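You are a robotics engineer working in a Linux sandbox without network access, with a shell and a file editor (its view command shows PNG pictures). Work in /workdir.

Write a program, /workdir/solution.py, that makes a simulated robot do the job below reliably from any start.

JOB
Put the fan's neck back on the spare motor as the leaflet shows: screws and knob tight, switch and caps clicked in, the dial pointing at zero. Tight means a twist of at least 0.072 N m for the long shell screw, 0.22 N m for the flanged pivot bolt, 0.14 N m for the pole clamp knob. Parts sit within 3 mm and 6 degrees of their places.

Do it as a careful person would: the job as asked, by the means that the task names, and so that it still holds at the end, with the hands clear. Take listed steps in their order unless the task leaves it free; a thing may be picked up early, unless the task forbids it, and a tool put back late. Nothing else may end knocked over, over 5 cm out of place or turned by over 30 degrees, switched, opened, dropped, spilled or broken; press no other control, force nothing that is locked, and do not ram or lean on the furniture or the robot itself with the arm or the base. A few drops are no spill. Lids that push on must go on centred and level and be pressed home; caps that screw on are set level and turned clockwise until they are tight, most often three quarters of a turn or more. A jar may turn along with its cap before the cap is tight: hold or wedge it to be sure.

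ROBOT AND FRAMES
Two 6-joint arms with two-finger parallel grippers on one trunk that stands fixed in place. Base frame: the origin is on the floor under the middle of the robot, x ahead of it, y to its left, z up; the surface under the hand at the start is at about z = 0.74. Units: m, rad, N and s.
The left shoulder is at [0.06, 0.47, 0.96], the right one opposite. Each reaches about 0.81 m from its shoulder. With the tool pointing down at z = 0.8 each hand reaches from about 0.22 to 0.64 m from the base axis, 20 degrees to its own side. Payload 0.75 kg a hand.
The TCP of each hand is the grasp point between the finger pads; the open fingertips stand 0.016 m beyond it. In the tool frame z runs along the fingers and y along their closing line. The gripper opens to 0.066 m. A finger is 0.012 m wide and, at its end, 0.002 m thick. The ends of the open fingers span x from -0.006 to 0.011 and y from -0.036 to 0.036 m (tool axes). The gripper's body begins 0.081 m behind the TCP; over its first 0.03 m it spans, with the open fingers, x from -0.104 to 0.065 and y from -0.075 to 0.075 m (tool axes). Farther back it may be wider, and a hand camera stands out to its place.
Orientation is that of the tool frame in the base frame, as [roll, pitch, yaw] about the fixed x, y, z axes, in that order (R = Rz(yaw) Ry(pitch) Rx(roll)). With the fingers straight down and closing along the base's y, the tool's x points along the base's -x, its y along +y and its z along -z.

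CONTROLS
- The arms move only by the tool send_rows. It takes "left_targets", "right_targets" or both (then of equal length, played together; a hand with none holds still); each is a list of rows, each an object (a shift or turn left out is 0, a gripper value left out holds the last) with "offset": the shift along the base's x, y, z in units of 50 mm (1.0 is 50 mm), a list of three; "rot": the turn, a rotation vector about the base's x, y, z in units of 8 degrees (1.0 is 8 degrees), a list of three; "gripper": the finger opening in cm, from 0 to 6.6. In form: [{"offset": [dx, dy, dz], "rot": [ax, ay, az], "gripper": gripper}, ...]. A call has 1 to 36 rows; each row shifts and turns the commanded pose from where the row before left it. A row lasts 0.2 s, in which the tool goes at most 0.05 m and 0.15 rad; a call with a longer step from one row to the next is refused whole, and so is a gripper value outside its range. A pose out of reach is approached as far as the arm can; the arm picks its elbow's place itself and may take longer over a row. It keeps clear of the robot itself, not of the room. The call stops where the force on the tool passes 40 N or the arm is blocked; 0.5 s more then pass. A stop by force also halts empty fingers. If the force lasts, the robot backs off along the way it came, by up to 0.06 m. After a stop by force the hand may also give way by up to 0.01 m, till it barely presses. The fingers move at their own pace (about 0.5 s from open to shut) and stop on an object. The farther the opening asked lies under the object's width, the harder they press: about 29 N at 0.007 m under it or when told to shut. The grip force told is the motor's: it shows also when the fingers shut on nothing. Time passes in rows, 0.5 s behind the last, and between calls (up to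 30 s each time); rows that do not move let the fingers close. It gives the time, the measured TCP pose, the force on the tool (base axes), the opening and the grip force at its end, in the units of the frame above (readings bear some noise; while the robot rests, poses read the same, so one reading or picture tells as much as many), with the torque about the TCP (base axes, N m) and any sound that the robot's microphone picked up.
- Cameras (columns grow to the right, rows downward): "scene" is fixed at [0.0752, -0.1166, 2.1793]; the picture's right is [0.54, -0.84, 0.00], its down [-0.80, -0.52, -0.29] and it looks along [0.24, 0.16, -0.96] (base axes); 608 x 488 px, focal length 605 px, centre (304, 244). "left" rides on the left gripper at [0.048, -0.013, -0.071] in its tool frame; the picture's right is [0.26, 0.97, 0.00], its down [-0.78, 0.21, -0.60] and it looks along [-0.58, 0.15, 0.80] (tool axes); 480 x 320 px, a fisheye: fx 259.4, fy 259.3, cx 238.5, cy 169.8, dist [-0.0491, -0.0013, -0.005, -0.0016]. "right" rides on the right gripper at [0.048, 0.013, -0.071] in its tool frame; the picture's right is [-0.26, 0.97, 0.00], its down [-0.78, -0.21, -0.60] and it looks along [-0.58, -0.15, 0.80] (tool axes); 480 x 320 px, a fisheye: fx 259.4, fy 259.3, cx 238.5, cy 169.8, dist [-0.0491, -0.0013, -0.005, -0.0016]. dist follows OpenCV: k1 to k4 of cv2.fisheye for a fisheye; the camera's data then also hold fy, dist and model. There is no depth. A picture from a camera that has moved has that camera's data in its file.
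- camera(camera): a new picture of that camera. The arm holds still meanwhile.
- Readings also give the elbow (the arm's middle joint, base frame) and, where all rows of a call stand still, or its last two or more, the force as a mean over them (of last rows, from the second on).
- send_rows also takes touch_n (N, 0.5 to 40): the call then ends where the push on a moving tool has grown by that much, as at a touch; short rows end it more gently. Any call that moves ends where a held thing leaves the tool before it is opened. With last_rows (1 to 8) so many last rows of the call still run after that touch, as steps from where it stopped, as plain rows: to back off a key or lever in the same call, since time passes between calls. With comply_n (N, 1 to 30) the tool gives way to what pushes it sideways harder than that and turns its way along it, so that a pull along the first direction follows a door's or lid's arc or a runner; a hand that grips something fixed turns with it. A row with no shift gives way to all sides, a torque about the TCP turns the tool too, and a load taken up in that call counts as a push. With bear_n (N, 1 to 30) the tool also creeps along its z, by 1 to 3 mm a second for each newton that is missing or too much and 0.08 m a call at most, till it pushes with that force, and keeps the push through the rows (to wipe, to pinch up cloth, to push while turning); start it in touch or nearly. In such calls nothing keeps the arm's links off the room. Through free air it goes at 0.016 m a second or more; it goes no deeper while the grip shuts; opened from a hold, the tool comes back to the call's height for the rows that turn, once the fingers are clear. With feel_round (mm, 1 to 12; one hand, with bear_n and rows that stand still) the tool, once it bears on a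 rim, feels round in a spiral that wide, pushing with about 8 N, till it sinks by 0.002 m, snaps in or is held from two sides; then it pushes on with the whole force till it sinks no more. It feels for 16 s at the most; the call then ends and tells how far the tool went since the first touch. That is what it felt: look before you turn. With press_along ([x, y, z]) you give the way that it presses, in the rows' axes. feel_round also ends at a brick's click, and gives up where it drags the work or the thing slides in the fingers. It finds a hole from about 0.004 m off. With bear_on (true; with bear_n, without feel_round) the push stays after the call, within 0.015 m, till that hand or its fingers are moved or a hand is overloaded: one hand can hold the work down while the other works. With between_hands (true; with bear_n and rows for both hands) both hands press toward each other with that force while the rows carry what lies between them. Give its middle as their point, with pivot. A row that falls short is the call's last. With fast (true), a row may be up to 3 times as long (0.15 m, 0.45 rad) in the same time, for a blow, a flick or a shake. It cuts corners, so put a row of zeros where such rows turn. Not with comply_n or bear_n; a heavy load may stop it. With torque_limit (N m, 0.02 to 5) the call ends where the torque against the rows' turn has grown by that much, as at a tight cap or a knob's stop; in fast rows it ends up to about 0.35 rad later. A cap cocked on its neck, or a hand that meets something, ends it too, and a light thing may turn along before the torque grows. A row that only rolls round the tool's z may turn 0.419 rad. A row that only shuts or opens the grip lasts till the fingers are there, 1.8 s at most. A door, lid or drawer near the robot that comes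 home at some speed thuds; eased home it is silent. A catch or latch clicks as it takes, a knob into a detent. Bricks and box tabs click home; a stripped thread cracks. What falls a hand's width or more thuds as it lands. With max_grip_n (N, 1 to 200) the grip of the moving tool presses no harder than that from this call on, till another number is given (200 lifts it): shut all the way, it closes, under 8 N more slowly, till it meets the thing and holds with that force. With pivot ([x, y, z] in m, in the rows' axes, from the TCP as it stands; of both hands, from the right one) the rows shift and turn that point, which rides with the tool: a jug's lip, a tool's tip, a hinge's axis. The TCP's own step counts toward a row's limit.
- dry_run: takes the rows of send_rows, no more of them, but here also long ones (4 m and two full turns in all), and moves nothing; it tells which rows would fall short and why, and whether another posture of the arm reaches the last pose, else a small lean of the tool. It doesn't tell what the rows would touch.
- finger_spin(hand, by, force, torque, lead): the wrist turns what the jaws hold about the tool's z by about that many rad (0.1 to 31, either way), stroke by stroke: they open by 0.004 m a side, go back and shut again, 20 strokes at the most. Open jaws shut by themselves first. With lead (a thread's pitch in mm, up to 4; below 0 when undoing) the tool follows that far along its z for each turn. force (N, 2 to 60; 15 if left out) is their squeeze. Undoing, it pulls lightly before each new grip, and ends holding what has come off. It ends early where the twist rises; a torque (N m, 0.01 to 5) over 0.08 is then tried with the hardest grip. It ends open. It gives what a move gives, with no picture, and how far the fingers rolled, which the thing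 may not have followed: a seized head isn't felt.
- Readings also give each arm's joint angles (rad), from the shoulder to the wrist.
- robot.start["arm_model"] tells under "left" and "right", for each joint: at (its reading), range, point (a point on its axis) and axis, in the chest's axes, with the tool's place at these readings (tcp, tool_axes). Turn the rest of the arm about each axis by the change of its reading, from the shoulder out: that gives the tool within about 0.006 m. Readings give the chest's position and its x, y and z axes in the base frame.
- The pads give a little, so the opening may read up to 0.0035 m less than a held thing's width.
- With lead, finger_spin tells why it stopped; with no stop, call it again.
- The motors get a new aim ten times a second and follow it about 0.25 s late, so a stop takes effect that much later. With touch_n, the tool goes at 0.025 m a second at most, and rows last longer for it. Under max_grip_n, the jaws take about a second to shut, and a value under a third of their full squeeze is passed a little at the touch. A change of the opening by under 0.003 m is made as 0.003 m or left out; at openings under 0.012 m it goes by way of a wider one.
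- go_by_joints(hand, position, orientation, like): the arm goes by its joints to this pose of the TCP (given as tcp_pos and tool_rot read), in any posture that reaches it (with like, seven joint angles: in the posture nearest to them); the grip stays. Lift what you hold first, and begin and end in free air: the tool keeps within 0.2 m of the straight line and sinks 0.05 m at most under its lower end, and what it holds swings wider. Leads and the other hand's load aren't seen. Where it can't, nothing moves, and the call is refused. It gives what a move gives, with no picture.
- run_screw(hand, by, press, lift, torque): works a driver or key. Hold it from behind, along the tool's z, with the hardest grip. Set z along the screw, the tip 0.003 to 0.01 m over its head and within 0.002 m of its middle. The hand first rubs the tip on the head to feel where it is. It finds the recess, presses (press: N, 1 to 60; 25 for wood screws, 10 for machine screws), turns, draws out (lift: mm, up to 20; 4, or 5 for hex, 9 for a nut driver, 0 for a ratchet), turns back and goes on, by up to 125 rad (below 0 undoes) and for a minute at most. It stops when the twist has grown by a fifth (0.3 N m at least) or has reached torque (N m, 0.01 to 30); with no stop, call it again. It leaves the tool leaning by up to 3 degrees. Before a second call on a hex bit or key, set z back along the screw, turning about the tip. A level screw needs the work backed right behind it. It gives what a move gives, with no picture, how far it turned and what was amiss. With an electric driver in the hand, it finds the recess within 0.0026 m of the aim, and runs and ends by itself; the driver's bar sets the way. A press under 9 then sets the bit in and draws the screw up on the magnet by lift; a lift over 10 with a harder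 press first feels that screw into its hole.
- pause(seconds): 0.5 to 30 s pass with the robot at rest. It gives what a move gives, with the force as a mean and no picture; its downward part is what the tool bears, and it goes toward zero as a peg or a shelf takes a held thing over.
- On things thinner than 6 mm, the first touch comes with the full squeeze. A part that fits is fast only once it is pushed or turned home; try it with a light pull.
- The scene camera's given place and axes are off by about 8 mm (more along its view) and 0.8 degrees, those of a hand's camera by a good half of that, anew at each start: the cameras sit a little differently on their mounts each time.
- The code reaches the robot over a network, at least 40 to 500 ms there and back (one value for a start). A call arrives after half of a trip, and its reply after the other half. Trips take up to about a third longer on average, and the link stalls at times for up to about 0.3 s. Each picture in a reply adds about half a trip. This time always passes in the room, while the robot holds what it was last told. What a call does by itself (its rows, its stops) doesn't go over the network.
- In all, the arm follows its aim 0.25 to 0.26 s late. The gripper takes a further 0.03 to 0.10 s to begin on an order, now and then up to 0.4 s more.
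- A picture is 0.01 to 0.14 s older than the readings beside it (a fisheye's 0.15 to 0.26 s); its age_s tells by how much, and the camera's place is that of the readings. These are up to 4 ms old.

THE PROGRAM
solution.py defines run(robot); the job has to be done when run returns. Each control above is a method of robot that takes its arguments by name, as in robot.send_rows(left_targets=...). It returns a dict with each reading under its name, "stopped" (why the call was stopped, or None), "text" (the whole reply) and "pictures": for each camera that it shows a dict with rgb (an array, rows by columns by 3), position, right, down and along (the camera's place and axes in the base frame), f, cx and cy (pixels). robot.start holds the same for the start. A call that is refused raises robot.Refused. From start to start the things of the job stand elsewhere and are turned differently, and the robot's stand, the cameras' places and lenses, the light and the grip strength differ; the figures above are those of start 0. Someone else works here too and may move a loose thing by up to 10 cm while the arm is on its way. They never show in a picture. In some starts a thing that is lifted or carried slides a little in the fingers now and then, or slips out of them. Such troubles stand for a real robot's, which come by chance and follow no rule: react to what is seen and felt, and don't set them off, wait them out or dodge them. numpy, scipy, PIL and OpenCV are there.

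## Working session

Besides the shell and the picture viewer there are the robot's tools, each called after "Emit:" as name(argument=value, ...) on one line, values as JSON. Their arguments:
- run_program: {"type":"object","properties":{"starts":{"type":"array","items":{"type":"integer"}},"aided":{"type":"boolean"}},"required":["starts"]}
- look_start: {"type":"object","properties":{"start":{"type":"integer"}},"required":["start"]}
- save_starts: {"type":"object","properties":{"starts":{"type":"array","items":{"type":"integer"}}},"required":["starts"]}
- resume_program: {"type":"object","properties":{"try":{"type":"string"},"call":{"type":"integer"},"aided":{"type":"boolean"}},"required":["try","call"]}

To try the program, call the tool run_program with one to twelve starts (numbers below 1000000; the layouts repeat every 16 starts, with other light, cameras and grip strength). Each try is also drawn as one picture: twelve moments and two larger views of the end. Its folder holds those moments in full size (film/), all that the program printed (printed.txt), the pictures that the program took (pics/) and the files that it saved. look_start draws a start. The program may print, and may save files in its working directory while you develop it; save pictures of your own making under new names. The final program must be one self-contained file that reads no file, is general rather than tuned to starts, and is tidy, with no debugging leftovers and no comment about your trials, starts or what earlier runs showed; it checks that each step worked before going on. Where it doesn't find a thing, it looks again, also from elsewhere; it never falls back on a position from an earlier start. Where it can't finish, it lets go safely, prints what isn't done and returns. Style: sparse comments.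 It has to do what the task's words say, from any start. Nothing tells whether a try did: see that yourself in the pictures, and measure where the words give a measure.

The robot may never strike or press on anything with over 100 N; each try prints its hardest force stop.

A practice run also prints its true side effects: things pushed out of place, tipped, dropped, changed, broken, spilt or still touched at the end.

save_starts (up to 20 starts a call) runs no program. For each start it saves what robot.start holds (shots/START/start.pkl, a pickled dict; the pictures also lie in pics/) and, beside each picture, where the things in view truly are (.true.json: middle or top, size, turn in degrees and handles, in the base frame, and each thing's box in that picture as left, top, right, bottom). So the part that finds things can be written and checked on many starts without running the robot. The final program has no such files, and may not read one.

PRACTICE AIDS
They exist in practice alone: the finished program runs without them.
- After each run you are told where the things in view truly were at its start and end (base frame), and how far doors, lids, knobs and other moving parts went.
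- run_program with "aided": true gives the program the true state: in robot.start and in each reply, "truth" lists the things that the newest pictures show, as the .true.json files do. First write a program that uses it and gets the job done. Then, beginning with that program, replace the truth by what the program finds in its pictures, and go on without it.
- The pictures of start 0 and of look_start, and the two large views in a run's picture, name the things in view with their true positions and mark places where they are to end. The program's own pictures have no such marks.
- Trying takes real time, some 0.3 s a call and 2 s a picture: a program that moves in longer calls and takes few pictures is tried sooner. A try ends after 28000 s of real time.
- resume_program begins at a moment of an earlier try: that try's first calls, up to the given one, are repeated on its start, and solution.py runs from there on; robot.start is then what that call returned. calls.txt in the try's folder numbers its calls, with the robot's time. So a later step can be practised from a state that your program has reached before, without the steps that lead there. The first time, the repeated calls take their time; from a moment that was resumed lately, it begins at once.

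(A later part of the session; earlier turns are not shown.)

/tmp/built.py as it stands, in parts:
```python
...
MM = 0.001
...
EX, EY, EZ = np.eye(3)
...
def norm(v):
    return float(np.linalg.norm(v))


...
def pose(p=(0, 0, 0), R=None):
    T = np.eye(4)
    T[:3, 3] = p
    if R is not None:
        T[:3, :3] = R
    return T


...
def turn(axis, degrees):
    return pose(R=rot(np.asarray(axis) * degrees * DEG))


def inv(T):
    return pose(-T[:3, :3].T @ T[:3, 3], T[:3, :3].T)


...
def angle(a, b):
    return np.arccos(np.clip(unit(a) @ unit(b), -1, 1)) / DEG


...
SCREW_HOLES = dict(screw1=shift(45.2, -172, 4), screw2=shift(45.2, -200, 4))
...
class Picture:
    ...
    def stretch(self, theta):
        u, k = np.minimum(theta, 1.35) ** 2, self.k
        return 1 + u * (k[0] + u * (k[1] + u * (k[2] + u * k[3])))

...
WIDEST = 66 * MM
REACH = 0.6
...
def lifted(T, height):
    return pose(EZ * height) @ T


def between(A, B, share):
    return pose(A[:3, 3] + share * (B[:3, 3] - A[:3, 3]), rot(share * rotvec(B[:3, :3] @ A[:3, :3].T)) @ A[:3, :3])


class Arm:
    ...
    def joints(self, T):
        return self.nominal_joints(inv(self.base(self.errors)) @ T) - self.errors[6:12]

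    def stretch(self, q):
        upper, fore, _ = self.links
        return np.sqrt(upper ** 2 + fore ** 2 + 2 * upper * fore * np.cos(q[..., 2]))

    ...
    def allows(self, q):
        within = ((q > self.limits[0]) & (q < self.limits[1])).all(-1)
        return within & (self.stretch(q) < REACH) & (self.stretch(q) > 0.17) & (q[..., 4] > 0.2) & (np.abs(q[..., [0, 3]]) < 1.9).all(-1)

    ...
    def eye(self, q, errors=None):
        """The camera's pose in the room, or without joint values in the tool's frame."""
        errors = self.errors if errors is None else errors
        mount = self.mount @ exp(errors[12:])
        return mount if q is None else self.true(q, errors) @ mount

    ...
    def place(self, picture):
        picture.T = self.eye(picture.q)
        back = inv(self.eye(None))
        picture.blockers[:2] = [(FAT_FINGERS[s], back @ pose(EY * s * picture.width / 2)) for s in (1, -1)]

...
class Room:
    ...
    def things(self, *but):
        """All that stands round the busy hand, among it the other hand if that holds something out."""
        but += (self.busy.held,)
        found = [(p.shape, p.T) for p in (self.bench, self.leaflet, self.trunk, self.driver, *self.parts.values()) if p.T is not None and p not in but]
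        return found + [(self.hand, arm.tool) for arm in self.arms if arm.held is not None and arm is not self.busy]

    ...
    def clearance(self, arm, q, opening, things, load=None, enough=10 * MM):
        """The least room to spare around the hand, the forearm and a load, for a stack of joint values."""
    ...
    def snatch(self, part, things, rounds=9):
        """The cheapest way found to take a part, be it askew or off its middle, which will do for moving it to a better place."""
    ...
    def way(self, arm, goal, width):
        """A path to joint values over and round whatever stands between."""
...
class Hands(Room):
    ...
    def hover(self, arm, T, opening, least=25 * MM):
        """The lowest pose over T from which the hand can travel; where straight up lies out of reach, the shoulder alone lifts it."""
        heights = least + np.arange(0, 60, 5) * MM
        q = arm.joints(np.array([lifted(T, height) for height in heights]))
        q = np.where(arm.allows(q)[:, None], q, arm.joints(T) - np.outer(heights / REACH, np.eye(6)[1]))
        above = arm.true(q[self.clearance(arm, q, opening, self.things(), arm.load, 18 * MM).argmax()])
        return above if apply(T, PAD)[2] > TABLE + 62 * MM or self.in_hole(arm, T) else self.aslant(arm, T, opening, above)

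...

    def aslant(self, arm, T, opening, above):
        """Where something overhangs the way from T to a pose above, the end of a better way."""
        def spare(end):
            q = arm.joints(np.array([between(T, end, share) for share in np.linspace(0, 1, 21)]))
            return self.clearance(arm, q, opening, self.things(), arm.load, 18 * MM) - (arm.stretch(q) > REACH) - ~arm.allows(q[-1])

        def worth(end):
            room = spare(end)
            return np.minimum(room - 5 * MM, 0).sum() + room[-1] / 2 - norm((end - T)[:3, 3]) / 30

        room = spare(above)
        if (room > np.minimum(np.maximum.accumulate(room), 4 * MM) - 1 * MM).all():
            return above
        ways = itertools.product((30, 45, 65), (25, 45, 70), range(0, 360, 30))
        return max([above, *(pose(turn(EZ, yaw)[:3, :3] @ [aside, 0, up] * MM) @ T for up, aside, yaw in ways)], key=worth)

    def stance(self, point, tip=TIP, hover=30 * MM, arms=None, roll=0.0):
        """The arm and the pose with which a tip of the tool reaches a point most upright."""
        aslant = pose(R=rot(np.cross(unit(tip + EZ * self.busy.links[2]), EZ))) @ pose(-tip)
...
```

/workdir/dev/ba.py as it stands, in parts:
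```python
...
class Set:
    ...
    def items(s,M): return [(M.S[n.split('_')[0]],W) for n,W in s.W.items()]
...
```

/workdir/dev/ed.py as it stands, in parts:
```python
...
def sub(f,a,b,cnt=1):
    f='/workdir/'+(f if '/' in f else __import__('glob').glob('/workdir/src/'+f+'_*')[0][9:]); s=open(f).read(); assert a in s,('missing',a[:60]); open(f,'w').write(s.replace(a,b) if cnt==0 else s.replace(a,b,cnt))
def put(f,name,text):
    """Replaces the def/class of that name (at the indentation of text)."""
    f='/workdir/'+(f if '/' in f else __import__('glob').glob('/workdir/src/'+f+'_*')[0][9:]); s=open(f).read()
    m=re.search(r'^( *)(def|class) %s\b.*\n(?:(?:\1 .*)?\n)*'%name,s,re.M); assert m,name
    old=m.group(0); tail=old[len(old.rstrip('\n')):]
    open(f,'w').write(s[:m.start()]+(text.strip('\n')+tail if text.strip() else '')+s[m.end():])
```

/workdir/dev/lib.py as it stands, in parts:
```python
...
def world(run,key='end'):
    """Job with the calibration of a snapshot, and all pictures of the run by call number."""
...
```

```bash
cd /workdir; cat src/f_room*; cat dev/ed.py; cat dev/m_job.py
```

```text
# ---------------------------------------------------------------- finding a way

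FAR = 40 * MM


def lattice(low, high, step):
    """Points on the table, rows along x and columns along y."""
    x, y = np.meshgrid(np.arange(low[0], high[0], step), np.arange(low[1], high[1], step), indexing="ij")
    return np.stack([x, y, np.full(x.shape, TABLE)], -1)


Take = collections.namedtuple("Take", "cost arm grip tool opening", defaults=[None] * 4)


class Room:
    """What stands where, and which moves keep clear of it."""

    def __init__(self, robot):
        self.robot = robot
        self.arms = [Arm(robot, "left"), Arm(robot, "right")]
        fixtures = cradle_shape() + stands_shape()
        self.wood = fixtures + Shape([box(*TOP, (-20, 0))])
        self.bench = Thing(fixtures + motor_shape() + surroundings_shape())
        self.leaflet = Thing(leaflet_shape())
        self.trunk = Thing(Shape([box((-150, 182), 1260, (700, 832))]), np.eye(4))
        self.parts = make_parts()
        self.driver = Part("screwdriver", driver_shape(), 4, BLACK, pinch(109, 27), (87,))
        self.hand, self.busy = hand_shape(), self.arms[0]
        self.random = np.random.default_rng(0)

    def things(self, *but):
        """All that stands round the busy hand, among it the other hand if that holds something out."""
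        but += (self.busy.held,)
        found = [(p.shape, p.T) for p in (self.bench, self.leaflet, self.trunk, self.driver, *self.parts.values()) if p.T is not None and p not in but]
        return found + [(self.hand, arm.tool) for arm in self.arms if arm.held is not None and arm is not self.busy]

    def free_arms(self):
        return [arm for arm in self.arms if arm.held is None]

    def distance(self, points, things, limit=FAR):
        """From points to the nearest of the things, up to a limit."""
        flat = points.reshape(-1, 3)
        out = np.full(len(flat), limit)
        for shape, T in things:
            ids = np.flatnonzero(((flat - apply(T, shape.middle)) ** 2).sum(1) < (shape.radius + limit) ** 2)
            local = apply(inv(T), flat[ids])
            close = (local.max(0, initial=-9) > shape.lows - limit) & (local.min(0, initial=9) < shape.highs + limit)
            for i in np.flatnonzero(close.all(1)):
                near = ((local > shape.lows[i] - limit) & (local < shape.highs[i] + limit)).all(1)
                if near.any():
                    out[ids[near]] = np.minimum(out[ids[near]], shape.solids[i].distance(local[near]))
        return out.reshape(points.shape[:-1])

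    def clearance(self, arm, q, opening, things, load=None, enough=10 * MM):
        """The least room to spare around the hand, the forearm and a load, for a stack of joint values."""
        elbow, wrist, tool = (arm.base(arm.errors) @ T for T in arm.chain(q + arm.errors[6:12]))
        local = HAND[:, :3] + HAND[:, 3:4] * EY * (np.zeros(len(q)) + opening)[:, None, None]
        local[..., 1] *= -np.sign(arm.shoulder[1])
        needs = HAND[:, 4]
        if load is not None:
            local, needs = np.concatenate([local, np.tile(load, (len(q), 1, 1))], 1), np.r_[needs, np.zeros(len(load))]
        points = local @ tool[:, :3, :3].transpose(0, 2, 1) + tool[:, None, :3, 3]
        forearm = wrist[:, None, :3, 3] + np.linspace(0, 0.7, 7)[:, None] * (elbow - wrist)[:, None, :3, 3]
        points, needs = np.concatenate([points, forearm], 1), np.r_[needs, np.linspace(41, 52, 7) * MM]
        spare = np.minimum((points[..., 2] - TABLE - needs + 4 * np.maximum(points[..., 2] - TABLE - needs, 0)).min(1), enough)
        for group in (needs < 11 * MM, needs >= 11 * MM):
            gaps = self.distance(points[:, group], things, needs[group].max() + enough) - needs[group]
            spare = np.minimum(spare, gaps.min(1))
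        return spare

    def effort(self, arm, tools, openings, things, sloping=14, least=0.0):
        """A cost for each tool pose; infinite where the hand can't come down to it or its jaws slope too much."""
        cost = np.full(len(tools), np.inf)
        tilt, slope = np.arccos(np.clip(-tools[:, 2, 2], -1, 1)) / DEG, np.abs(tools[:, 2, 1]) / (sloping * DEG)
        ids = np.flatnonzero((tilt < 63) & (slope < 1))
        q, above = arm.joints(tools[ids]), arm.joints(lifted(tools[ids], 35 * MM))
        stretch = np.maximum(arm.stretch(q), arm.stretch(above))
        cost[ids] = ((tilt[ids] / 32) ** 2 + 5 * slope[ids] ** 2 + 0.03 * q[:, 5] ** 2 + np.exp((0.2 - q[:, 4]) / 0.12)
                     + 2 * np.exp((stretch - REACH) / (8 * MM)))
        ok = arm.allows(q) & arm.allows(above) & (np.abs(q[:, 5]) < 2.9) & (stretch < REACH - 3 * MM)
        for joints, weight in ((q, 0.6), (above, 0.4)):
            if ok.any():
                spare = self.clearance(arm, joints[ok], (np.zeros(len(tools)) + openings)[ids[ok]], things, enough=5 * MM)
                cost[ids[ok]] += weight * (1 - spare / (5 * MM)) ** 2 + np.minimum(spare / MM, 0) ** 2
                ok[ok] = spare >= least
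        cost[ids[~ok]] = np.inf
        return cost

    def grip_costs(self, part, poses, things, seated=False):
        """For each arm and each of a part's grips the least cost over equivalent poses, and the tool pose that has it."""
        tools, openings = np.concatenate(poses[:, None] @ part.grips), np.tile(part.widths, len(poses)) + (4 if seated else 9) * MM
        cost = np.array([self.effort(arm, tools, openings, things) for arm in self.arms]) + part.misgivings(tools)
        if seated and part.slender:
            cost += [arm.unsteadiness(arm.joints(tools)) for arm in self.arms]
        cost = cost.reshape(2, len(poses), -1)
        return cost.min(1) + part.dislikes / 2, tools[cost.argmin(1) * len(part.grips) + range(len(part.grips))]

    def snatch_costs(self, arm, part, pads, grips, changes, things):
        """Costs, tool poses and openings for grips that are skewed, sloped, pitched and shifted by shares of what they bear."""
        skews, slopes, widths = changes[:, 0] * part.askews[grips] * DEG, changes[:, 1] * 30 * DEG, part.widths[grips]
        headings, aslant = np.arctan2(pads[:, 1, 1], pads[:, 0, 1]), np.arccos(np.cos(skews) * np.cos(slopes))
        tools = spun(2, headings + skews) @ spun(1, slopes) @ spun(2, -headings) @ pads @ spun(1, changes[:, 2] * 6 * DEG)
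        tools[:, :3, 3] = pads[:, :3, 3] + (tools[:, :3, 0] * changes[:, 3:4] + tools[:, :3, 2] * changes[:, 4:]) * widths[:, None] / 4
        tools, openings = tools @ pose(-PAD), np.minimum((widths + 14 * MM * np.sin(aslant)) / np.cos(aslant) + 7 * MM, WIDEST)
        cost = self.effort(arm, tools, openings, [*things, (part.shape, part.T)], 32, -15 * MM)
        ok = np.isfinite(cost)
        cost += part.dislikes[grips] + part.misgivings(tools) + (skews / 0.45) ** 2 + 2 * (changes[:, 3:] ** 2).sum(1)
        cost[ok] += (5 * MM / part.bite(tools[ok], widths[ok])) ** 2
        ok = cost < cost.min() + 5
        if ok.any():
            cost[ok] += np.minimum((self.clearance(arm, arm.joints(tools[ok]), widths[ok], things, enough=1 * MM) / MM - 1) ** 2, 5)
        return cost, tools, openings

    def snatch(self, part, things, rounds=9):
        """The cheapest way found to take a part, be it askew or off its middle, which will do for moving it to a better place."""
        pads, best = (part.T @ part.turns)[:, None] @ part.grips @ pose(PAD), Take(25)
        upright = np.argwhere((pads[..., 2, 2] < -0.4) & (np.abs(pads[..., 2, 1]) < 0.14 + np.abs(pads[..., 2, 1]).min(0)))
        for arm in sorted(self.free_arms(), key=lambda arm: norm(arm.shoulder - part.T[:3, 3])) if len(upright) else ():
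            picks, changes = upright[:0], np.zeros((0, 5))
            for tries in range(rounds):
                if best.cost < 1.5 + 0.4 * tries:
                    break
                varied = np.repeat(changes, 20, 0) + self.random.normal(0, 0.12, (20 * len(changes), 5))
                picks = np.vstack([np.repeat(picks, 20, 0), self.random.choice(upright, 1500 if len(picks) or not tries else 20000)])
                changes = np.vstack([np.clip(varied, -1, 1), self.random.uniform(-1, 1, (len(picks) - len(varied), 5)) ** (1 if tries else 3)])
                cost, tools, openings = self.snatch_costs(arm, part, pads[tuple(picks.T)], picks[:, 1], changes, things)
                if cost.min() < best.cost:
                    best = Take(cost.min(), arm, *(values[cost.argmin()] for values in (picks[:, 1], tools, openings)))
                kept = cost.argsort()[:min(np.isfinite(cost).sum(), 25)]
                picks, changes = picks[kept], changes[kept]
        return best if best.arm else Take(np.inf)

    def stops(self, part, seats, things, sides=(0, 0.07, -0.07, 0.22, -0.2)):
        """Ways to set a part down at roomy places: the equivalent poses, their grips' costs, and the cost from there to a seat."""
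        front = apply(self.bench.T, EX * TOP[0][0] * MM)[0]
        points = lattice((max(front + 0.05, 0.26), -0.36), (0.48, 0.55), 0.01).reshape(-1, 3)
        room = self.distance(points + np.array([3, 60])[:, None, None] * MM * EZ, things, part.shape.radius + 32 * MM).min(0)
        stays = [(stay, 5 * abs(stay[2, 2] - part.resting(stay)[2, 2])) for stay in part.stays]
        if not any(part.same_side_up(part.T, stay) for stay in part.stays):
            stays.append((part.resting(part.T), 2))
        stops, dislikes = [], []
        for side in sides:
            spot = points[(5 * room - np.hypot(points[:, 0] - 0.32, points[:, 1] - side)).argmax()]
            room = room - (np.linalg.norm(points - spot, axis=1) < 0.045)
            for stay, dislike in stays:
                for yaw in np.arange(0, 360 / (part.fold if abs(stay[2, 2]) > 0.99 else 1), 45):
                    T = turn(EZ, yaw) @ stay
                    stops.append(pose(spot - apply(T, part.shape.middle) * [1, 1, 0]) @ T @ part.turns)
                    dislikes.append(1 + dislike)
        there = np.array([self.grip_costs(part, poses, things)[0] for poses in stops])
        onward = self.grip_costs(part, seats, self.things(part), seated=True)[0]
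        for _ in range(3):
            remaining = (there + onward).min((1, 2)) + dislikes
            onward = np.minimum(onward, (there + remaining[:, None, None]).min(0))
        return np.array(stops), there, remaining

    def route(self, part, seats):
        """How to take a part on its cheapest way to a seat, and the stops if it has to be set down between."""
        things, stops = self.things(part), None
        first, tools = self.grip_costs(part, part.T @ part.turns, things)
        total = first + self.grip_costs(part, seats, things, seated=True)[0]
        if total.min() > 1.5:
            stops = _, there, remaining = self.stops(part, seats, things)
            via = first + (there + remaining[:, None, None]).min(0)
            moved = remaining[[part.same_side_up(part.T, T) for T in stops[0][:, 0]]].min() + 2
            if moved < min(via.min(), total.min()):
                take = self.snatch(part, things)
                if take.cost + moved < min(via.min(), total.min()):
                    return take, stops
            total, stops = (via, stops) if via.min() < total.min() else (total, None)
        side, grip = np.unravel_index(total.argmin(), total.shape)
        return Take(first[side, grip] if np.isfinite(total.min()) else np.inf, self.arms[side], grip,
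                    tools[side, grip], part.widths[grip] + 7 * MM), stops

    def way(self, arm, goal, width):
        """A path to joint values over and round whatever stands between."""
        load, things = arm.load, self.things()
        ends = self.clearance(arm, np.array([arm.q, goal]), width, things, load, 25 * MM)
        ways = []
        for swing, rise in itertools.product((0, 0.3, -0.3), (0, 0.06, 0.12, 0.2, 0.3, 0.45, 0.6)):
            stops = [arm.q, *(np.clip(q + rise * np.array([swing, -1, 0, 0, 1, 0]), *arm.limits) for q in (arm.q, goal) if rise), goal]
            path = sum((arm.paced(a, b) for a, b in zip(stops, stops[1:])), [])
            fine = np.vstack([np.linspace(a, b, 2, endpoint=False) for a, b in zip([arm.q, *path], path)])
            gone = np.r_[0, np.cumsum(np.abs(np.diff(fine, axis=0)) @ [0.5, 0.5, 0.35, 0.2, 0.2, 0.1])]
            wanted = np.minimum(np.minimum(ends[0] + gone / 5, ends[1] + (gone[-1] - gone) / 5), 25 * MM) - 3 * MM
            spare = self.clearance(arm, fine, width, things, load, 25 * MM)
            if spare.min() > min(ends.min(), 0) - 3 * MM:
                if (spare > wanted).all():
                    return path
                ways.append(((spare - wanted / 2).min() + spare.min(), path))
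        if not ways:
            raise Trouble("there is no clear way")
        return max(ways, key=lambda way: way[0])[1]

    def travel(self, arm, goal, opening=None):
        self.busy = arm
        if opening is not None and opening < arm.width - 8 * MM:
            arm.grip(opening)
        arm.follow(self.way(arm, goal, max(arm.width, opening or 0)), opening, free=False)
        arm.nudge(np.zeros(6))
import re
def sub(f,a,b,cnt=1):
    f='/workdir/'+(f if '/' in f else __import__('glob').glob('/workdir/src/'+f+'_*')[0][9:]); s=open(f).read(); assert a in s,('missing',a[:60]); open(f,'w').write(s.replace(a,b) if cnt==0 else s.replace(a,b,cnt))
def put(f,name,text):
    """Replaces the def/class of that name (at the indentation of text)."""
    f='/workdir/'+(f if '/' in f else __import__('glob').glob('/workdir/src/'+f+'_*')[0][9:]); s=open(f).read()
    m=re.search(r'^( *)(def|class) %s\b.*\n(?:(?:\1 .*)?\n)*'%name,s,re.M); assert m,name
    old=m.group(0); tail=old[len(old.rstrip('\n')):]
    open(f,'w').write(s[:m.start()]+(text.strip('\n')+tail if text.strip() else '')+s[m.end():])
def main(job):
    if not CFG.get('state'):
        job.survey()
        for k,p in job.parts.items(): say('seen',k,p.sure,'MISSING' if p.T is None else off_truth(p,p.T))
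    if CFG.get('first'): exec(CFG['first'],globals(),dict(job=job))
    for key in CFG.get('steps',list(SEATS)):
        snapshot(key)
        try:
            if key in CFG.get('exp',()):
                if not job.parts[key].fitted: job.persist(key,job.advance)
                snapshot('turn_'+key); globals()['exp_'+key](job)
            else: job.fit_part(key)
        except Exception as e:
            say('FAILED',key,e if isinstance(e,Trouble) else traceback.format_exc()); print('FAILED',key,str(e)[:80])
            if any(a.held is job.driver for a in job.arms): break
            try: job.withdraw(job.busy)
            except Exception as e: say('no withdraw',e)
            if key in('lower','upper'): break
        if SPY.truth: say('RESULT',key,off_truth(job.parts[key],job.seat_of(key)))
    job.clear_hands()
def exp_screw2(job):
    if job.arms[0].held is None:
        for k in('screw1','screw2'): job.persist(k,job.twirl); snapshot('twirled')
        job.wield_driver(); snapshot('wield')
    for k in('screw1','screw2'): job.persist(k,job.drive)
    snapshot('stow'); job.stow_driver()
def exp_drop(job,where):
    state=dict(first=True)
    def step(key):
        if state.pop('first',None):
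            job.draw_driver(); arm=job.arms[1]
            if where=='carry': job.go(arm,pose(job.bench.T[:3,3]*[0,1,0]+[0.36,-0.2,TABLE+0.09]-(arm.tool@arm.grasp)[:3,3])@arm.tool)
            if where in('meet','cradle'): job.pass_left(); arm=job.arms[0]
            if where=='cradle': job.go(arm,job.stance(apply(job.bench.T,[-0.08,-0.07,0.13]),arm.grasp[:3,3],0.014,[arm])[1])
            snapshot('drop'); arm.grip(0.06); arm.play([arm.aim]*5); arm.grip(0); job.busy=arm
            raise Trouble('dropped on purpose')
        say('RETRIEVED'); job.wield_driver(); return job.stow_driver()
    try: job.persist('bolt',step)
    except Trouble as e: say('FAILED',e)
```

```bash
cd /workdir; ls runs | tail -14; ls runs/042_start220; W=170 dev/L 042_start220 "STEP sleeve" "STEP upper" | head -70; cat dev/t8.py; cat dev/lib.py | head -60
```

```text
041_start189
041_start229
042_start183
042_start184
042_start185
042_start186
042_start187
042_start190
042_start191
042_start192
042_start194
042_start195
042_start204
042_start220
calls.pkl
calls.txt
film
film.png
log.txt
ov
pics
printed.txt
solution.py
state_end.pkl
state_lower.pkl
state_ring.pkl
# t8.py run:state:key ... : route in a recorded state
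from lib import *
for a in sys.argv[1:]:
    run,st,key=a.split(':'); room,P=world(run,st); p=room.parts[key]
    for a_ in room.arms: a_.held=None
    for i in range(3):
        t0=time.time(); t,stops=room.route(p,lifted(room.seat_of(key),SEATS[key].drop)@p.turns)
        if not np.isfinite(t.cost): print(a,'inf'); continue
        q=t.arm.joints(t.tool[None])
        print(a,'%.1f'%t.cost,t.arm.side,'via' if stops else 'direct','tilt %.0f az %.0f slope %.0f w %.0f open %.0f bite %.1f spare %.1f q4 %.2f q5 %.1f'%(angle(t.tool[:3,2],-EZ),heading(t.tool[:3,2]),t.tool[2,1]/DEG,p.widths[t.grip]*1e3,t.opening*1e3,p.bite(t.tool[None],p.widths[[t.grip]])[0]*1e3,room.clearance(t.arm,q,t.opening,room.things(p))[0]*1e3,q[0,4],q[0,5]),(apply(t.tool,PAD)-apply(p.T,p.shape.middle))*1e3,'%.1fs'%(time.time()-t0))
import glob,re,sys,time,pickle,json,os
sys.path.insert(0,'/workdir/dev')
def source(): return re.sub(r'~(?=-?\d)','',''.join(open(f).read() for f in sorted(glob.glob('/workdir/src/[a-y]_*.py'))))
open('/tmp/built.py','w').write(source()); exec(compile(source(),'/tmp/built.py','exec'))
def note(*a): pass
from tl import ld,tagged,grid,lab,show
np.set_printoptions(linewidth=220,suppress=True,precision=2)
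class Stub:
    class Refused(Exception): pass
    def __init__(s,start): s.start=start; s.next=None
    def camera(s,camera): return {'pictures':{camera:s.next}}
def replay(arm,d):
    arm.robot.next=d; arm.width=d['read'][arm.side+'_width']; return arm.picture()
def overlay(p,items,k=2,crop=None,size=None,others=()):
    uv=[p.trace(p.visible(sh,T,[it for j,it in enumerate(items) if j!=i]+list(others),1.5 if k>4 else 3),T)[0] for i,(sh,T) in enumerate(items)]
    uv=np.vstack(uv) if uv else np.zeros((0,2))
    H,W=p.rgb.shape[:2]; c=np.array([(W-1)/2,(H-1)/2]) if crop is None else np.array(crop); size=size or (int(W*k),int(H*k))
    M=np.array([[-k,0,size[0]/2+k*c[0]],[0,-k,size[1]/2+k*c[1]]],float)
    im=cv2.warpAffine(p.rgb[:,:,::-1].copy(),M,size,flags=cv2.INTER_CUBIC)
    for q in uv@M[:,:2].T+M[:,2]: cv2.circle(im,tuple(np.round(q*8).astype(int)),6,(255,255,0),-1,cv2.LINE_AA,3)
    return im
exec(open('/workdir/dev/aid.py').read())
def shot(s):
    d=pickle.load(open(f'/workdir/shots/{s}/start.pkl','rb')); T={}
    for k in ('scene','left','right'):
        for t in json.load(open(f'/workdir/shots/{s}/pics/000_{k}.true.json'))['things']: T[t['name']]=t
    return d,list(T.values())
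def calls(run):
    if not os.path.exists(glob.glob('/workdir/runs/'+run)[0]+'/calls.pkl'): return []
    f=open(glob.glob('/workdir/runs/'+run)[0]+'/calls.pkl','rb'); L=[]
    try:
        while True: L.append(pickle.load(f))
    except (EOFError,pickle.UnpicklingError): return L
def world(run,key='end'):
    """Job with the calibration of a snapshot, and all pictures of the run by call number."""
    d=glob.glob('/workdir/runs/'+run)[0]; S=pickle.load(open(f'{d}/state_{key}.pkl','rb')); job=Job(Stub(S['start'])); job.bench.T=S['bench']
    for k,v in S['parts'].items(): job.parts[k].T,job.parts[k].sure,job.parts[k].fitted=(*v,False)[:3]
    job.leaflet.T=S.get('leaflet'); job.driver.T=S.get('driver',job.bench.T@DRIVER_HOLE); job.truth=S.get('truth')
    for a,x in zip(job.arms,S['arms']): a.__dict__.update(x)
    P={}
    for n,name,k,r in calls(run):
        if name=='camera' and k['camera']!='scene':
            a=job.arms[k['camera']=='right']; a.read(last); a.robot.next=r['pictures'][a.side]; P[n]=a.picture(); P[n].truth=r.get('truth')
        elif 'clock' in r: last=r
    return job,P
def zoom(p,X,k,size=(700,700),items=(),others=()): return overlay(p,list(items),k,p.project(apply(inv(p.T),np.array(X))),size,others)
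def rec(s):
    job,P=world(f'02[12]_start{s}'); job.truth=pickle.load(open(glob.glob(f'/workdir/runs/02[12]_start{s}')[0]+'/state_end.pkl','rb'))['truth']; return job,list(P.values())
def cases(run,what=None):
    """Yields (job in the recorded state, case, latest picture of the arm)."""
    L=calls(run); job=Job(Stub(L[0][3])); pics={}
    for n,name,k,r in L:
        if name=='camera': pics[n]=(k['camera'],r['pictures'][k['camera']],last,r.get('truth'))
        elif 'clock' in r: last=r
    def pic(n):
        side,d,last,tr=pics[n]; a=job.arms[side=='right']; a.read(last); a.robot.next=d; p=a.picture(); p.truth=tr; p.n=n
        if a.held is not None: p.blockers.append((a.held.shape,inv(a.eye(None))@a.grasp))
        return p
    job.pic,job.pics=pic,pics; job.s=int(run.split('start')[1])
    for c in pickle.load(open(f'/workdir/cases/{run}.pkl','rb')):
```

```bash
cd /workdir; grep -n "STEP\|TROUBLE\|route\|FAILED" runs/042_start220/log.txt | cut -c1-200 | head -40; cat dev/L; ls runs/042_start204 runs/040_start172 runs/041_start188 | head -60; sed -n 60,90p dev/lib.py
```

```text
21:79 194s STEP ring real 321 cpu 33
22:79 194s route tilt ring 0.01 left direct tilt 0 slope 0 w 37 open 44
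33:109 242s STEP lower real 367 cpu 34
34:109 242s route pole sleeve 8.65 left via tilt 50 slope -20 w 52 open 66
40:120 269s TROUBLE the left arm was stopped
43:137 312s route pole sleeve inf
44:137 312s TROUBLE there is no way to take the pole sleeve
47:152 351s route pole sleeve inf
48:152 351s TROUBLE there is no way to take the pole sleeve
51:167 394s route pole sleeve inf
52:167 394s TROUBLE there is no way to take the pole sleeve
55:182 436s route pole sleeve 21.49 left via tilt 28 slope -26 w 7 open 43
60:195 464s TROUBLE the pole sleeve isn't in the fingers
61:195 464s FAILED lower the pole sleeve isn't in the fingers
62:200 476s STEP end real 551 cpu 55
#!/bin/bash
# L run from to [exclude]
sed -n "/${2:-.}/,/${3:-STEP end}/p" /workdir/runs/$1/log.txt | sed 's/.*Fz-\?[0-9]*;//' | grep -v "${4:-settled}" | cut -c1-${W:-170}
runs/040_start172:
calls.pkl
calls.txt
film
film.png
log.txt
ov
pics
printed.txt
solution.py
state_bolt.pkl
state_bush.pkl
state_capacitor.pkl
state_drive_bolt.pkl
state_end.pkl
state_lower.pkl
state_ring.pkl
state_screw1.pkl
state_screw2.pkl
state_sleeve.pkl
state_switch.pkl
state_terminal.pkl
state_turn_bolt.pkl
state_turn_screw1.pkl
state_upper.pkl
state_washer.pkl

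runs/041_start188:
calls.pkl
calls.txt
film
film.png
log.txt
ov
pics
printed.txt
solution.py
state_bolt.pkl
state_bush.pkl
state_cap.pkl
state_capacitor.pkl
state_dial.pkl
state_drive_bolt.pkl
state_drive_screw1.pkl
state_drive_screw2.pkl
state_end.pkl
state_knob.pkl
state_lower.pkl
state_ring.pkl
state_screw1.pkl
state_screw2.pkl
state_sleeve.pkl
state_switch.pkl
state_terminal.pkl
state_turn_bolt.pkl
state_turn_screw1.pkl
state_turn_screw2.pkl
state_upper.pkl
state_washer.pkl

    for c in pickle.load(open(f'/workdir/cases/{run}.pkl','rb')):
        if what and c['what'] not in what: continue
        job.bench.T,job.driver.T,job.leaflet.T=c['bench'],c['driver'],c['leaflet']
        for k,v in c['parts'].items(): job.parts[k].T,job.parts[k].sure,job.parts[k].fitted=v
        for a,x,h in zip(job.arms,c['arms'],c['held']): a.__dict__.update(x); a.held=dict(job.parts,driver=job.driver)[h[0]] if h else None
        if c['side']: job.busy=job.arms[c['side']=='right']
        c['key']=(c['held'][c['side']=='right'] or [None])[0]
        yield job,c
def truth_err(job,c,key,T):
    part=job.parts[key]; x,y={2:(0,.1),7:(0,.1),8:(0,.1),3:(-.05,.15),6:(-.05,.15),9:(-.05,.15),4:(0,.2),10:(0,-.05),11:(0,.15),12:(0,.05),13:(0,-.1),15:(-.05,.05)}.get(job.s%16,(0,0))
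    m=apply(pose([.51+x,.13+y,TABLE])@inv(job.bench.T)@T,part.shape.middle); ts=[t for t in c['truth'] if NAMES.get(t['name'],'screw' if 'shell screw' in t['name'] else '')==key.rstrip('12')]
    t=min(ts,key=lambda t:norm(m-t['centre'])); return (m-t['centre'])*1e3,t
```

```bash
cd /workdir; sed -n 33,62p runs/042_start220/log.txt | cut -c1-230; for r in 042_start204 040_start172 041_start188; do echo == $r; sed -n '/STEP lower/,/route lower/p' runs/$r/log.txt | cut -c1-200 | head -30; done
```

```text
109 242s STEP lower real 367 cpu 34
109 242s route pole sleeve 8.65 left via tilt 50 slope -20 w 52 open 66
112 252s refine pole sleeve n 124 score 0.77 moved 1.3,0.6,0.1 -0.2,-0.0,0.2 est-true 1.3,0.3,0.5 tilt 90/0 yaw 96/-171.0
114 256s settled 0.0,-0.4,2.6 rot -0.3,-0.2,0.2 F -14.7,14.8,7.0 w 65.8 z 31.6
   s -0.1,-0.4,-0.0 Fz6;116 259s gripped -0.4,-2.7,2.2 rot 0.1,-0.2,-0.2 F 2.3,-3.6,3.3 w 53.3 z 31.2
118 261s grasp pole sleeve n 153 score 0.76 moved 0.9,4.0,4.5 6.6,5.4,11.0 est-true -0.3,0.7,-0.5 tilt 77/18 yaw 104/-157.0
119 268s TEXT stopped in row 3 (left hand): the held thing left the tool; the commanded pose is now the measured one
120 269s TROUBLE the left arm was stopped
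137 312s rack 0.28 156
137 312s rack 0.28 115
137 312s route pole sleeve inf
137 312s TROUBLE there is no way to take the pole sleeve
152 351s rack 0.34 153
152 351s rack 0.36 156
152 351s route pole sleeve inf
152 351s TROUBLE there is no way to take the pole sleeve
167 394s rack 0.38 176
167 394s rack 0.47 176
167 394s route pole sleeve inf
167 394s TROUBLE there is no way to take the pole sleeve
182 436s rack 0.39 115
182 436s rack 0.28 57
182 436s route pole sleeve 21.49 left via tilt 28 slope -26 w 7 open 43
186 450s refine pole sleeve n 123 score 0.74 moved 1.0,-0.3,0.1 0.0,0.0,-0.1 est-true 1.2,0.4,0.3 tilt 90/70 yaw 45/-135.0
188 455s settled -0.1,0.1,4.5 rot -0.5,-0.1,0.2 F -16.6,14.4,6.2 w 51.7 z 33.5
   s 1.5,-1.5,4.4 Fz6;   s 1.9,-1.5,4.9 Fz6;   s 2.5,-0.7,4.2 Fz8;   s 2.1,-2.0,4.9 Fz8;193 460s gripped 0.4,-2.3,-0.7 rot -0.1,-0.3,-0.3 F -0.6,1.4,3.6 w 0.0 z 28.4
195 464s grasp pole sleeve n 119 score 0.15 moved 10.5,11.8,1.5 -11.2,-5.7,39.9 est-true -57.2,-7.6,66.8 tilt 97/68 yaw 59/-148.0
195 464s TROUBLE the pole sleeve isn't in the fingers
195 464s FAILED lower the pole sleeve isn't in the fingers
200 476s STEP end real 551 cpu 55
== 042_start204
120 216s STEP lower real 401 cpu 31
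120 216s route pole sleeve 8.07 left via tilt 51 slope -19 w 52 open 66
123 226s refine pole sleeve n 101 score 0.69 moved 0.4,-0.4,-0.1 -0.0,-0.0,-0.4 est-true 1.4,0.1,-0.0 tilt 90/0 yaw -75/-171.0
128 232s settled -0.3,-0.1,5.0 rot -0.5,0.4,0.3 F -10.0,9.5,0.1 w 65.8 z 33.2
   s 0.6,-0.2,3.4 Fz5;   s 0.2,-0.8,2.0 Fz3;   s -0.2,-0.5,1.1 Fz5;   s -0.5,-0.4,-0.3 Fz5;133 237s gripped -0.1,-0.5,0.5 rot -0.1,0.5,-0.0 F -8.1,7.6,7.3 w 56.3 z 28.7
135 239s grasp pole sleeve n 162 score 0.75 moved 0.9,1.5,1.5 16.9,3.6,2.4 est-true 0.1,0.9,0.3 tilt 87/2 yaw 144/-169.0
136 245s TEXT stopped in row 4 (left hand): the force on the tool passed its limit at 40 N (the readings are from after the stop); the commanded pose is now the measured one
137 245s TROUBLE the left arm was stopped
153 288s rack 0.44 146
153 288s rack 0.41 146
153 288s route pole sleeve 4.43 right via tilt 48 slope 5 w 52 open 61
156 300s refine pole sleeve n 176 score 0.55 moved 0.3,-0.5,-0.7 0.4,0.1,0.4 est-true 0.2,0.2,0.4 tilt 90/7 yaw -74/-167.0
158 302s settled 0.2,-0.5,4.2 rot 0.4,-0.0,-0.2 F -15.3,-15.2,6.1 w 66.0 z 39.6
   s 1.0,-0.1,2.5 Fz6;   s 1.1,0.4,1.8 Fz7;   s 1.0,0.5,1.7 Fz6;   s -0.2,1.4,0.3 Fz5;163 307s gripped 0.3,1.0,0.2 rot 0.2,-0.0,-0.0 F -6.1,-6.1,4.9 w 51.7 z 35.6
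165 308s grasp pole sleeve n 150 score 0.71 moved 0.4,-1.2,1.5 -4.3,-1.2,-0.2 est-true -0.3,0.1,1.1 tilt 89/7 yaw 8/-168.0
169 321s settled 2.8,1.3,6.2 rot 0.6,-1.2,0.0 F 1.5,1.2,4.7 w 51.7 z 41.4
   s 3.5,1.8,4.4 Fz3;   s 3.2,1.6,3.0 Fz6;   s 3.2,1.4,3.2 Fz10;177 328s refine pole sleeve n 162 score 0.28 moved 6.1,-1.6,0.0 -0.0,0.0,-1.8 est-true -18.3,0.4,-0.1 tilt 90/146 yaw -2/-2.0
177 328s route lower shell 0.01 left direct tilt 0 slope -0 w 39 open 46
== 040_start172
109 218s STEP lower real 154 cpu 38
109 218s route lower shell 0.02 left direct tilt 0 slope 0 w 39 open 46
== 041_start188
120 242s STEP lower real 453 cpu 41
120 242s route lower shell 0.01 left direct tilt 0 slope -0 w 39 open 46
```

View /workdir/runs/042_start220/film.png

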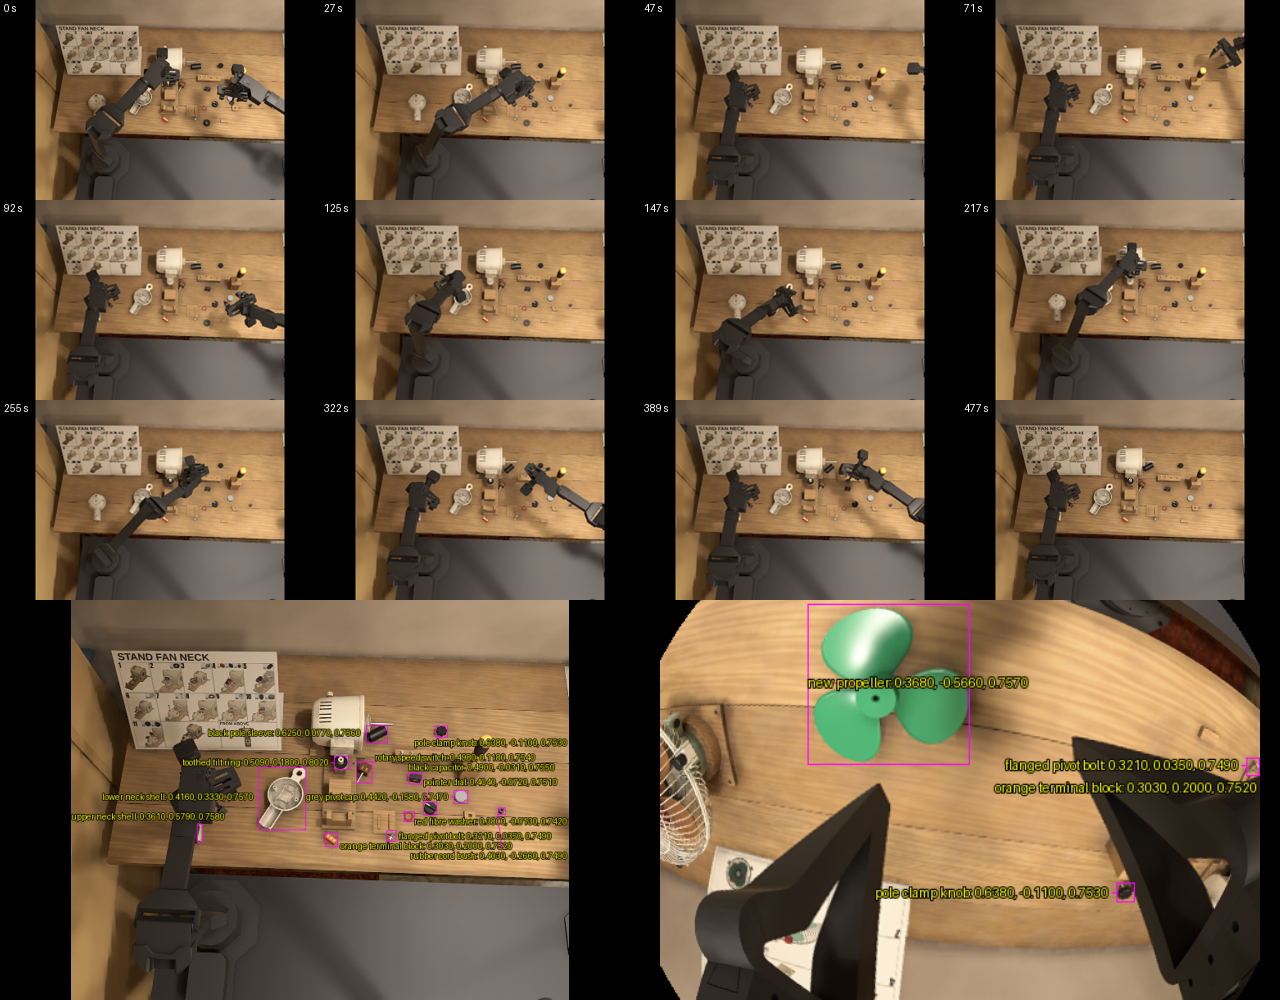

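```bash
cd /workdir/dev; export OMP_NUM_THREADS=1 OPENBLAS_NUM_THREADS=1; cat > z3.py <<'E'
# z3.py run:state:key ... : lift-off way after a pick
from lib import *
for a in sys.argv[1:]:
    run,st,key=a.split(':'); room,P=world(run,st); p=room.parts[key]
    for a_ in room.arms: a_.held=None
    for i in range(2):
        t=room.snatch(p,room.things(p))
        if not np.isfinite(t.cost): print(a,'inf'); continue
        arm=room.busy=t.arm; T=t.tool; t0=time.time()
        ab=room.hover(arm,lifted(T,10*MM),min(t.opening+4*MM,WIDEST),20*MM)
        arm.held,arm.grasp=p,inv(T)@p.T; w=p.widths[t.grip]
        H=room.hover(arm,T,w,30*MM); q=arm.joints(H)
        col=room.clearance(arm,q+np.linspace(0,.15,11)[:,None]*[0,-1,0,0,1,0],w,room.things(),arm.load,25*MM)
        line=room.clearance(arm,arm.joints(np.array([between(T,H,s) for s in np.linspace(0,1,8)])),w,room.things(),arm.load,25*MM)
        print(a,'%.1f'%t.cost,arm.side,'tilt %.0f w %.0f'%(angle(T[:3,2],-EZ),w*1e3),'before',((ab-T)[:3,3]*1e3).round(),'after',((H-T)[:3,3]*1e3).round(),'line',(line*1e3).round(),'col',(col*1e3).round(),'%.1fs'%(time.time()-t0))
        arm.held=None
E
ls ../runs/04[012]*/state_sleeve.pkl | tr '\n' ' '; python z3.py 042_start220:lower:sleeve 042_start204:lower:sleeve 040_start172:lower:sleeve 042_start186:lower:sleeve; grep -n "def motor_shape" -A16 ../src/b_shapes.py
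```

```text
../runs/040_start160/state_sleeve.pkl ../runs/040_start161/state_sleeve.pkl ../runs/040_start162/state_sleeve.pkl ../runs/040_start163/state_sleeve.pkl ../runs/040_start164/state_sleeve.pkl ../runs/040_start166/state_sleeve.pkl ../runs/040_start167/state_sleeve.pkl ../runs/040_start168/state_sleeve.pkl ../runs/040_start169/state_sleeve.pkl ../runs/040_start172/state_sleeve.pkl ../runs/040_start173/state_sleeve.pkl ../runs/041_start170/state_sleeve.pkl ../runs/041_start171/state_sleeve.pkl ../runs/041_start174/state_sleeve.pkl ../runs/041_start175/state_sleeve.pkl ../runs/041_start176/state_sleeve.pkl ../runs/041_start188/state_sleeve.pkl ../runs/041_start189/state_sleeve.pkl ../runs/041_start229/state_sleeve.pkl ../runs/042_start183/state_sleeve.pkl ../runs/042_start184/state_sleeve.pkl ../runs/042_start185/state_sleeve.pkl ../runs/042_start186/state_sleeve.pkl ../runs/042_start187/state_sleeve.pkl ../runs/042_start190/state_sleeve.pkl ../runs/042_start191/state_sleeve.pkl ../runs/042_start192/state_sleeve.pkl ../runs/042_start194/state_sleeve.pkl ../runs/042_start195/state_sleeve.pkl ../runs/042_start204/state_sleeve.pkl 042_start220:lower:sleeve 7.5 left tilt 52 w 52 before [-70.   0.  55.] after [-39. -23.  65.] line [ 2.  8. 14. 16. 10. 11. 13. 20.] col [20. 22. 25. 25. 25. 25. 25. 25. 25. 25. 25.] 2.1s
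042_start220:lower:sleeve 7.8 left tilt 51 w 52 before [-70.   0.  40.] after [-39. -23.  45.] line [ 2.  8. 14. 17. 14. 11. 16. 19.] col [19. 18. 17. 20. 22. 25. 25. 25. 25. 25. 25.] 2.1s
042_start204:lower:sleeve 8.0 left tilt 53 w 52 before [-70.   0.  55.] after [-39. -23.  65.] line [ 1.  8. 14. 16. 10. 10. 13. 19.] col [19. 22. 24. 25. 25. 25. 25. 25. 25. 25. 25.] 2.2s
042_start204:lower:sleeve 8.1 left tilt 54 w 52 before [-70.   0.  40.] after [-39. -23.  65.] line [ 1.  9. 14. 16. 10. 10. 13. 19.] col [19. 22. 24. 25. 25. 25. 25. 25. 25. 25. 25.] 2.3s
040_start172:lower:sleeve 9.1 left tilt 49 w 52 before [-70.   0.  55.] after [-70.   0.  65.] line [-1.  4. 13. 15. 14. 13. 12. 18.] col [18. 25. 25. 25. 25. 25. 25. 25. 25. 25. 25.] 2.2s
040_start172:lower:sleeve 8.2 left tilt 53 w 52 before [-70.   0.  55.] after [-39. -23.  45.] line [-1.  7. 11. 16. 16. 13. 14. 18.] col [18. 17. 16. 18. 21. 25. 25. 25. 25. 25. 25.] 2.2s
042_start186:lower:sleeve 3.6 right tilt 29 w 32 before [-22. -12.  40.] after [  0. -45.  30.] line [ 1.  6.  5.  6.  5.  7. 13. 19.] col [19. 21. 22. 24. 25. 25. 25. 25. 25. 25. 25.] 1.9s
042_start186:lower:sleeve 2.9 right tilt 36 w 32 before [-22. -12.  40.] after [-0.  0. 30.] line [1. 8. 8. 8. 8. 8. 8. 7.] col [ 7.  2. -3. -3. -4. -2.  4. 13. 22. 25. 25.] 0.9s
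33:def motor_shape():
34-    under, lug_top, mount, axis = 48.5, 57.7, 26.4, shift(115, 0, 75.5) @ turn(EX, 90)
35-    section = [(a * x, b * z) for a in (1, -1) for b in (1, -1) for x, z in ((1, 0.38), (0.82, 0.82), (0.38, 1))]
36-    return Shape([
37-        tube(18.8, under, lug_top),
38-        box((10.0, mount), 28.0, (under, lug_top), False),
39-        tube(7.3, lug_top, 79.2, 3.2),
40-        box((mount, 51.5), (-33.2, 28.8), (47.9, 102.2)),
41-        Hull([(115 + r * x, y, 75.5 + r * z) for x, z in section for y, r in ((-63, 66), (58, 60), (82, 44))], False),
42-        tube(20, 60, 82, place=axis, drawn=False),
43-        tube(5, 60, 143, place=axis, drawn=False),
44-        box((170, 205), (15, 55), (55, 95), False),
45-    ])
46-
47-
48-def stands_shape():
49-    rack_top, block_top, tray, rail, rails, seat_top = 26.1, 70.0, 5.8, 6.4, (-172.0, -127.3), 12.2
```

```bash
cd /workdir/dev; export OMP_NUM_THREADS=1 OPENBLAS_NUM_THREADS=1; cat > /tmp/e.py <<'E'
from ed import *
put('g','aslant','''
    def aslant(self, arm, T, opening, above):
        """Where something overhangs the way from T to a pose above and on upward, the end of a better way."""
        def spare(end):
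            q = arm.joints(np.array([between(T, end, share) for share in np.linspace(0, 1, 21)]))
            reached, q = arm.allows(q[-1]), np.vstack([q, q[-1] + np.linspace(0.02, 0.12, 6)[:, None] * RISE])
            return self.clearance(arm, q, opening, self.things(), arm.load, 18 * MM) - (arm.stretch(q) > REACH) - ~reached

        def worth(end):
            room = spare(end)
            return np.minimum(room - 5 * MM, 0).sum() + room[20:].min() / 2 - norm((end - T)[:3, 3]) / 30

        room = spare(above)
        if (room > np.minimum(np.maximum.accumulate(room), np.repeat([4, 10], [21, 6]) * MM) - 1 * MM).all():
            return above
        ways = itertools.product((30, 45, 65), (25, 45, 70), range(0, 360, 30))
        return max([above, *(pose(turn(EZ, yaw)[:3, :3] @ [aside, 0, up] * MM) @ T for up, aside, yaw in ways)], key=worth)
''')
sub('f','FAR = 40 * MM\n','FAR = 40 * MM\n# The joints\' way straight up from a place.\nRISE = np.array([0, -1, 0, 0, 1, 0])\n')
sub('f','q + rise * np.array([swing, -1, 0, 0, 1, 0])','q + rise * (RISE + swing * np.eye(6)[0])')
E
PYTHONPATH=.:$PYTHONPATH python /tmp/e.py; python z3.py 042_start220:lower:sleeve 042_start204:lower:sleeve 042_start186:lower:sleeve 042_start186:lower:sleeve
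cat > z4.py <<'E'
from lib import *
for run in sys.argv[1:]:
    room,P=world(run,'ring'); out=[]
    for key,p in room.parts.items():
        if p.T is None or key in SCREW_HOLES: continue
        t=room.snatch(p,room.things(p),3)
        if not np.isfinite(t.cost): out.append(key+' inf'); continue
        arm=room.busy=t.arm; T=t.tool
        ab=room.hover(arm,lifted(T,10*MM),min(t.opening+4*MM,WIDEST),20*MM)
        arm.held,arm.grasp=p,inv(T)@p.T; H=room.hover(arm,T,p.widths[t.grip],30*MM); arm.held=None
        if norm((ab-T)[:2,3])>.012 or norm((H-T)[:2,3])>.012: out.append('%s %s %s'%(key,((ab-T)[:3,3]*1e3).round(),((H-T)[:3,3]*1e3).round()))
    print(run,int(run[-3:])%16,out)
E
ls ../runs/04[012]*/state_ring.pkl | wc -l
```

```text
042_start220:lower:sleeve 7.5 left tilt 52 w 52 before [-70.   0.  55.] after [-39. -23.  65.] line [ 2.  8. 14. 16. 10. 11. 13. 20.] col [20. 22. 25. 25. 25. 25. 25. 25. 25. 25. 25.] 2.6s
042_start220:lower:sleeve 7.8 left tilt 51 w 52 before [-70.   0.  40.] after [-45.   0.  65.] line [ 2.  8. 13. 16. 11. 14. 16. 22.] col [22. 22. 24. 25. 24. 25. 25. 25. 25. 25. 25.] 2.6s
042_start204:lower:sleeve 8.0 left tilt 53 w 52 before [-70.   0.  55.] after [-39. -23.  65.] line [ 1.  8. 14. 16. 10. 10. 13. 19.] col [19. 22. 24. 25. 25. 25. 25. 25. 25. 25. 25.] 2.5s
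042_start204:lower:sleeve 8.1 left tilt 54 w 52 before [-70.   0.  40.] after [-39. -23.  65.] line [ 1.  9. 14. 16. 10. 10. 13. 19.] col [19. 22. 24. 25. 25. 25. 25. 25. 25. 25. 25.] 2.5s
042_start186:lower:sleeve 3.6 right tilt 29 w 32 before [-22. -12.  40.] after [  0. -45.  30.] line [ 1.  6.  5.  6.  5.  7. 13. 19.] col [19. 21. 22. 24. 25. 25. 25. 25. 25. 25. 25.] 2.1s
042_start186:lower:sleeve 2.9 right tilt 36 w 32 before [-22. -12.  40.] after [  0. -45.  45.] line [ 1. 10. 12. 10.  9.  8. 12. 18.] col [18. 21. 24. 25. 25. 25. 25. 25. 25. 25. 25.] 2.3s
042_start186:lower:sleeve 3.6 right tilt 29 w 32 before [-22. -12.  40.] after [  0. -45.  30.] line [ 1.  6.  5.  6.  5.  7. 13. 19.] col [19. 21. 22. 24. 25. 25. 25. 25. 25. 25. 25.] 2.1s
042_start186:lower:sleeve 2.9 right tilt 36 w 32 before [-22. -12.  40.] after [  0. -45.  45.] line [ 1. 10. 12. 10.  9.  8. 12. 18.] col [18. 21. 24. 25. 25. 25. 25. 25. 25. 25. 25.] 2.2s
32
```

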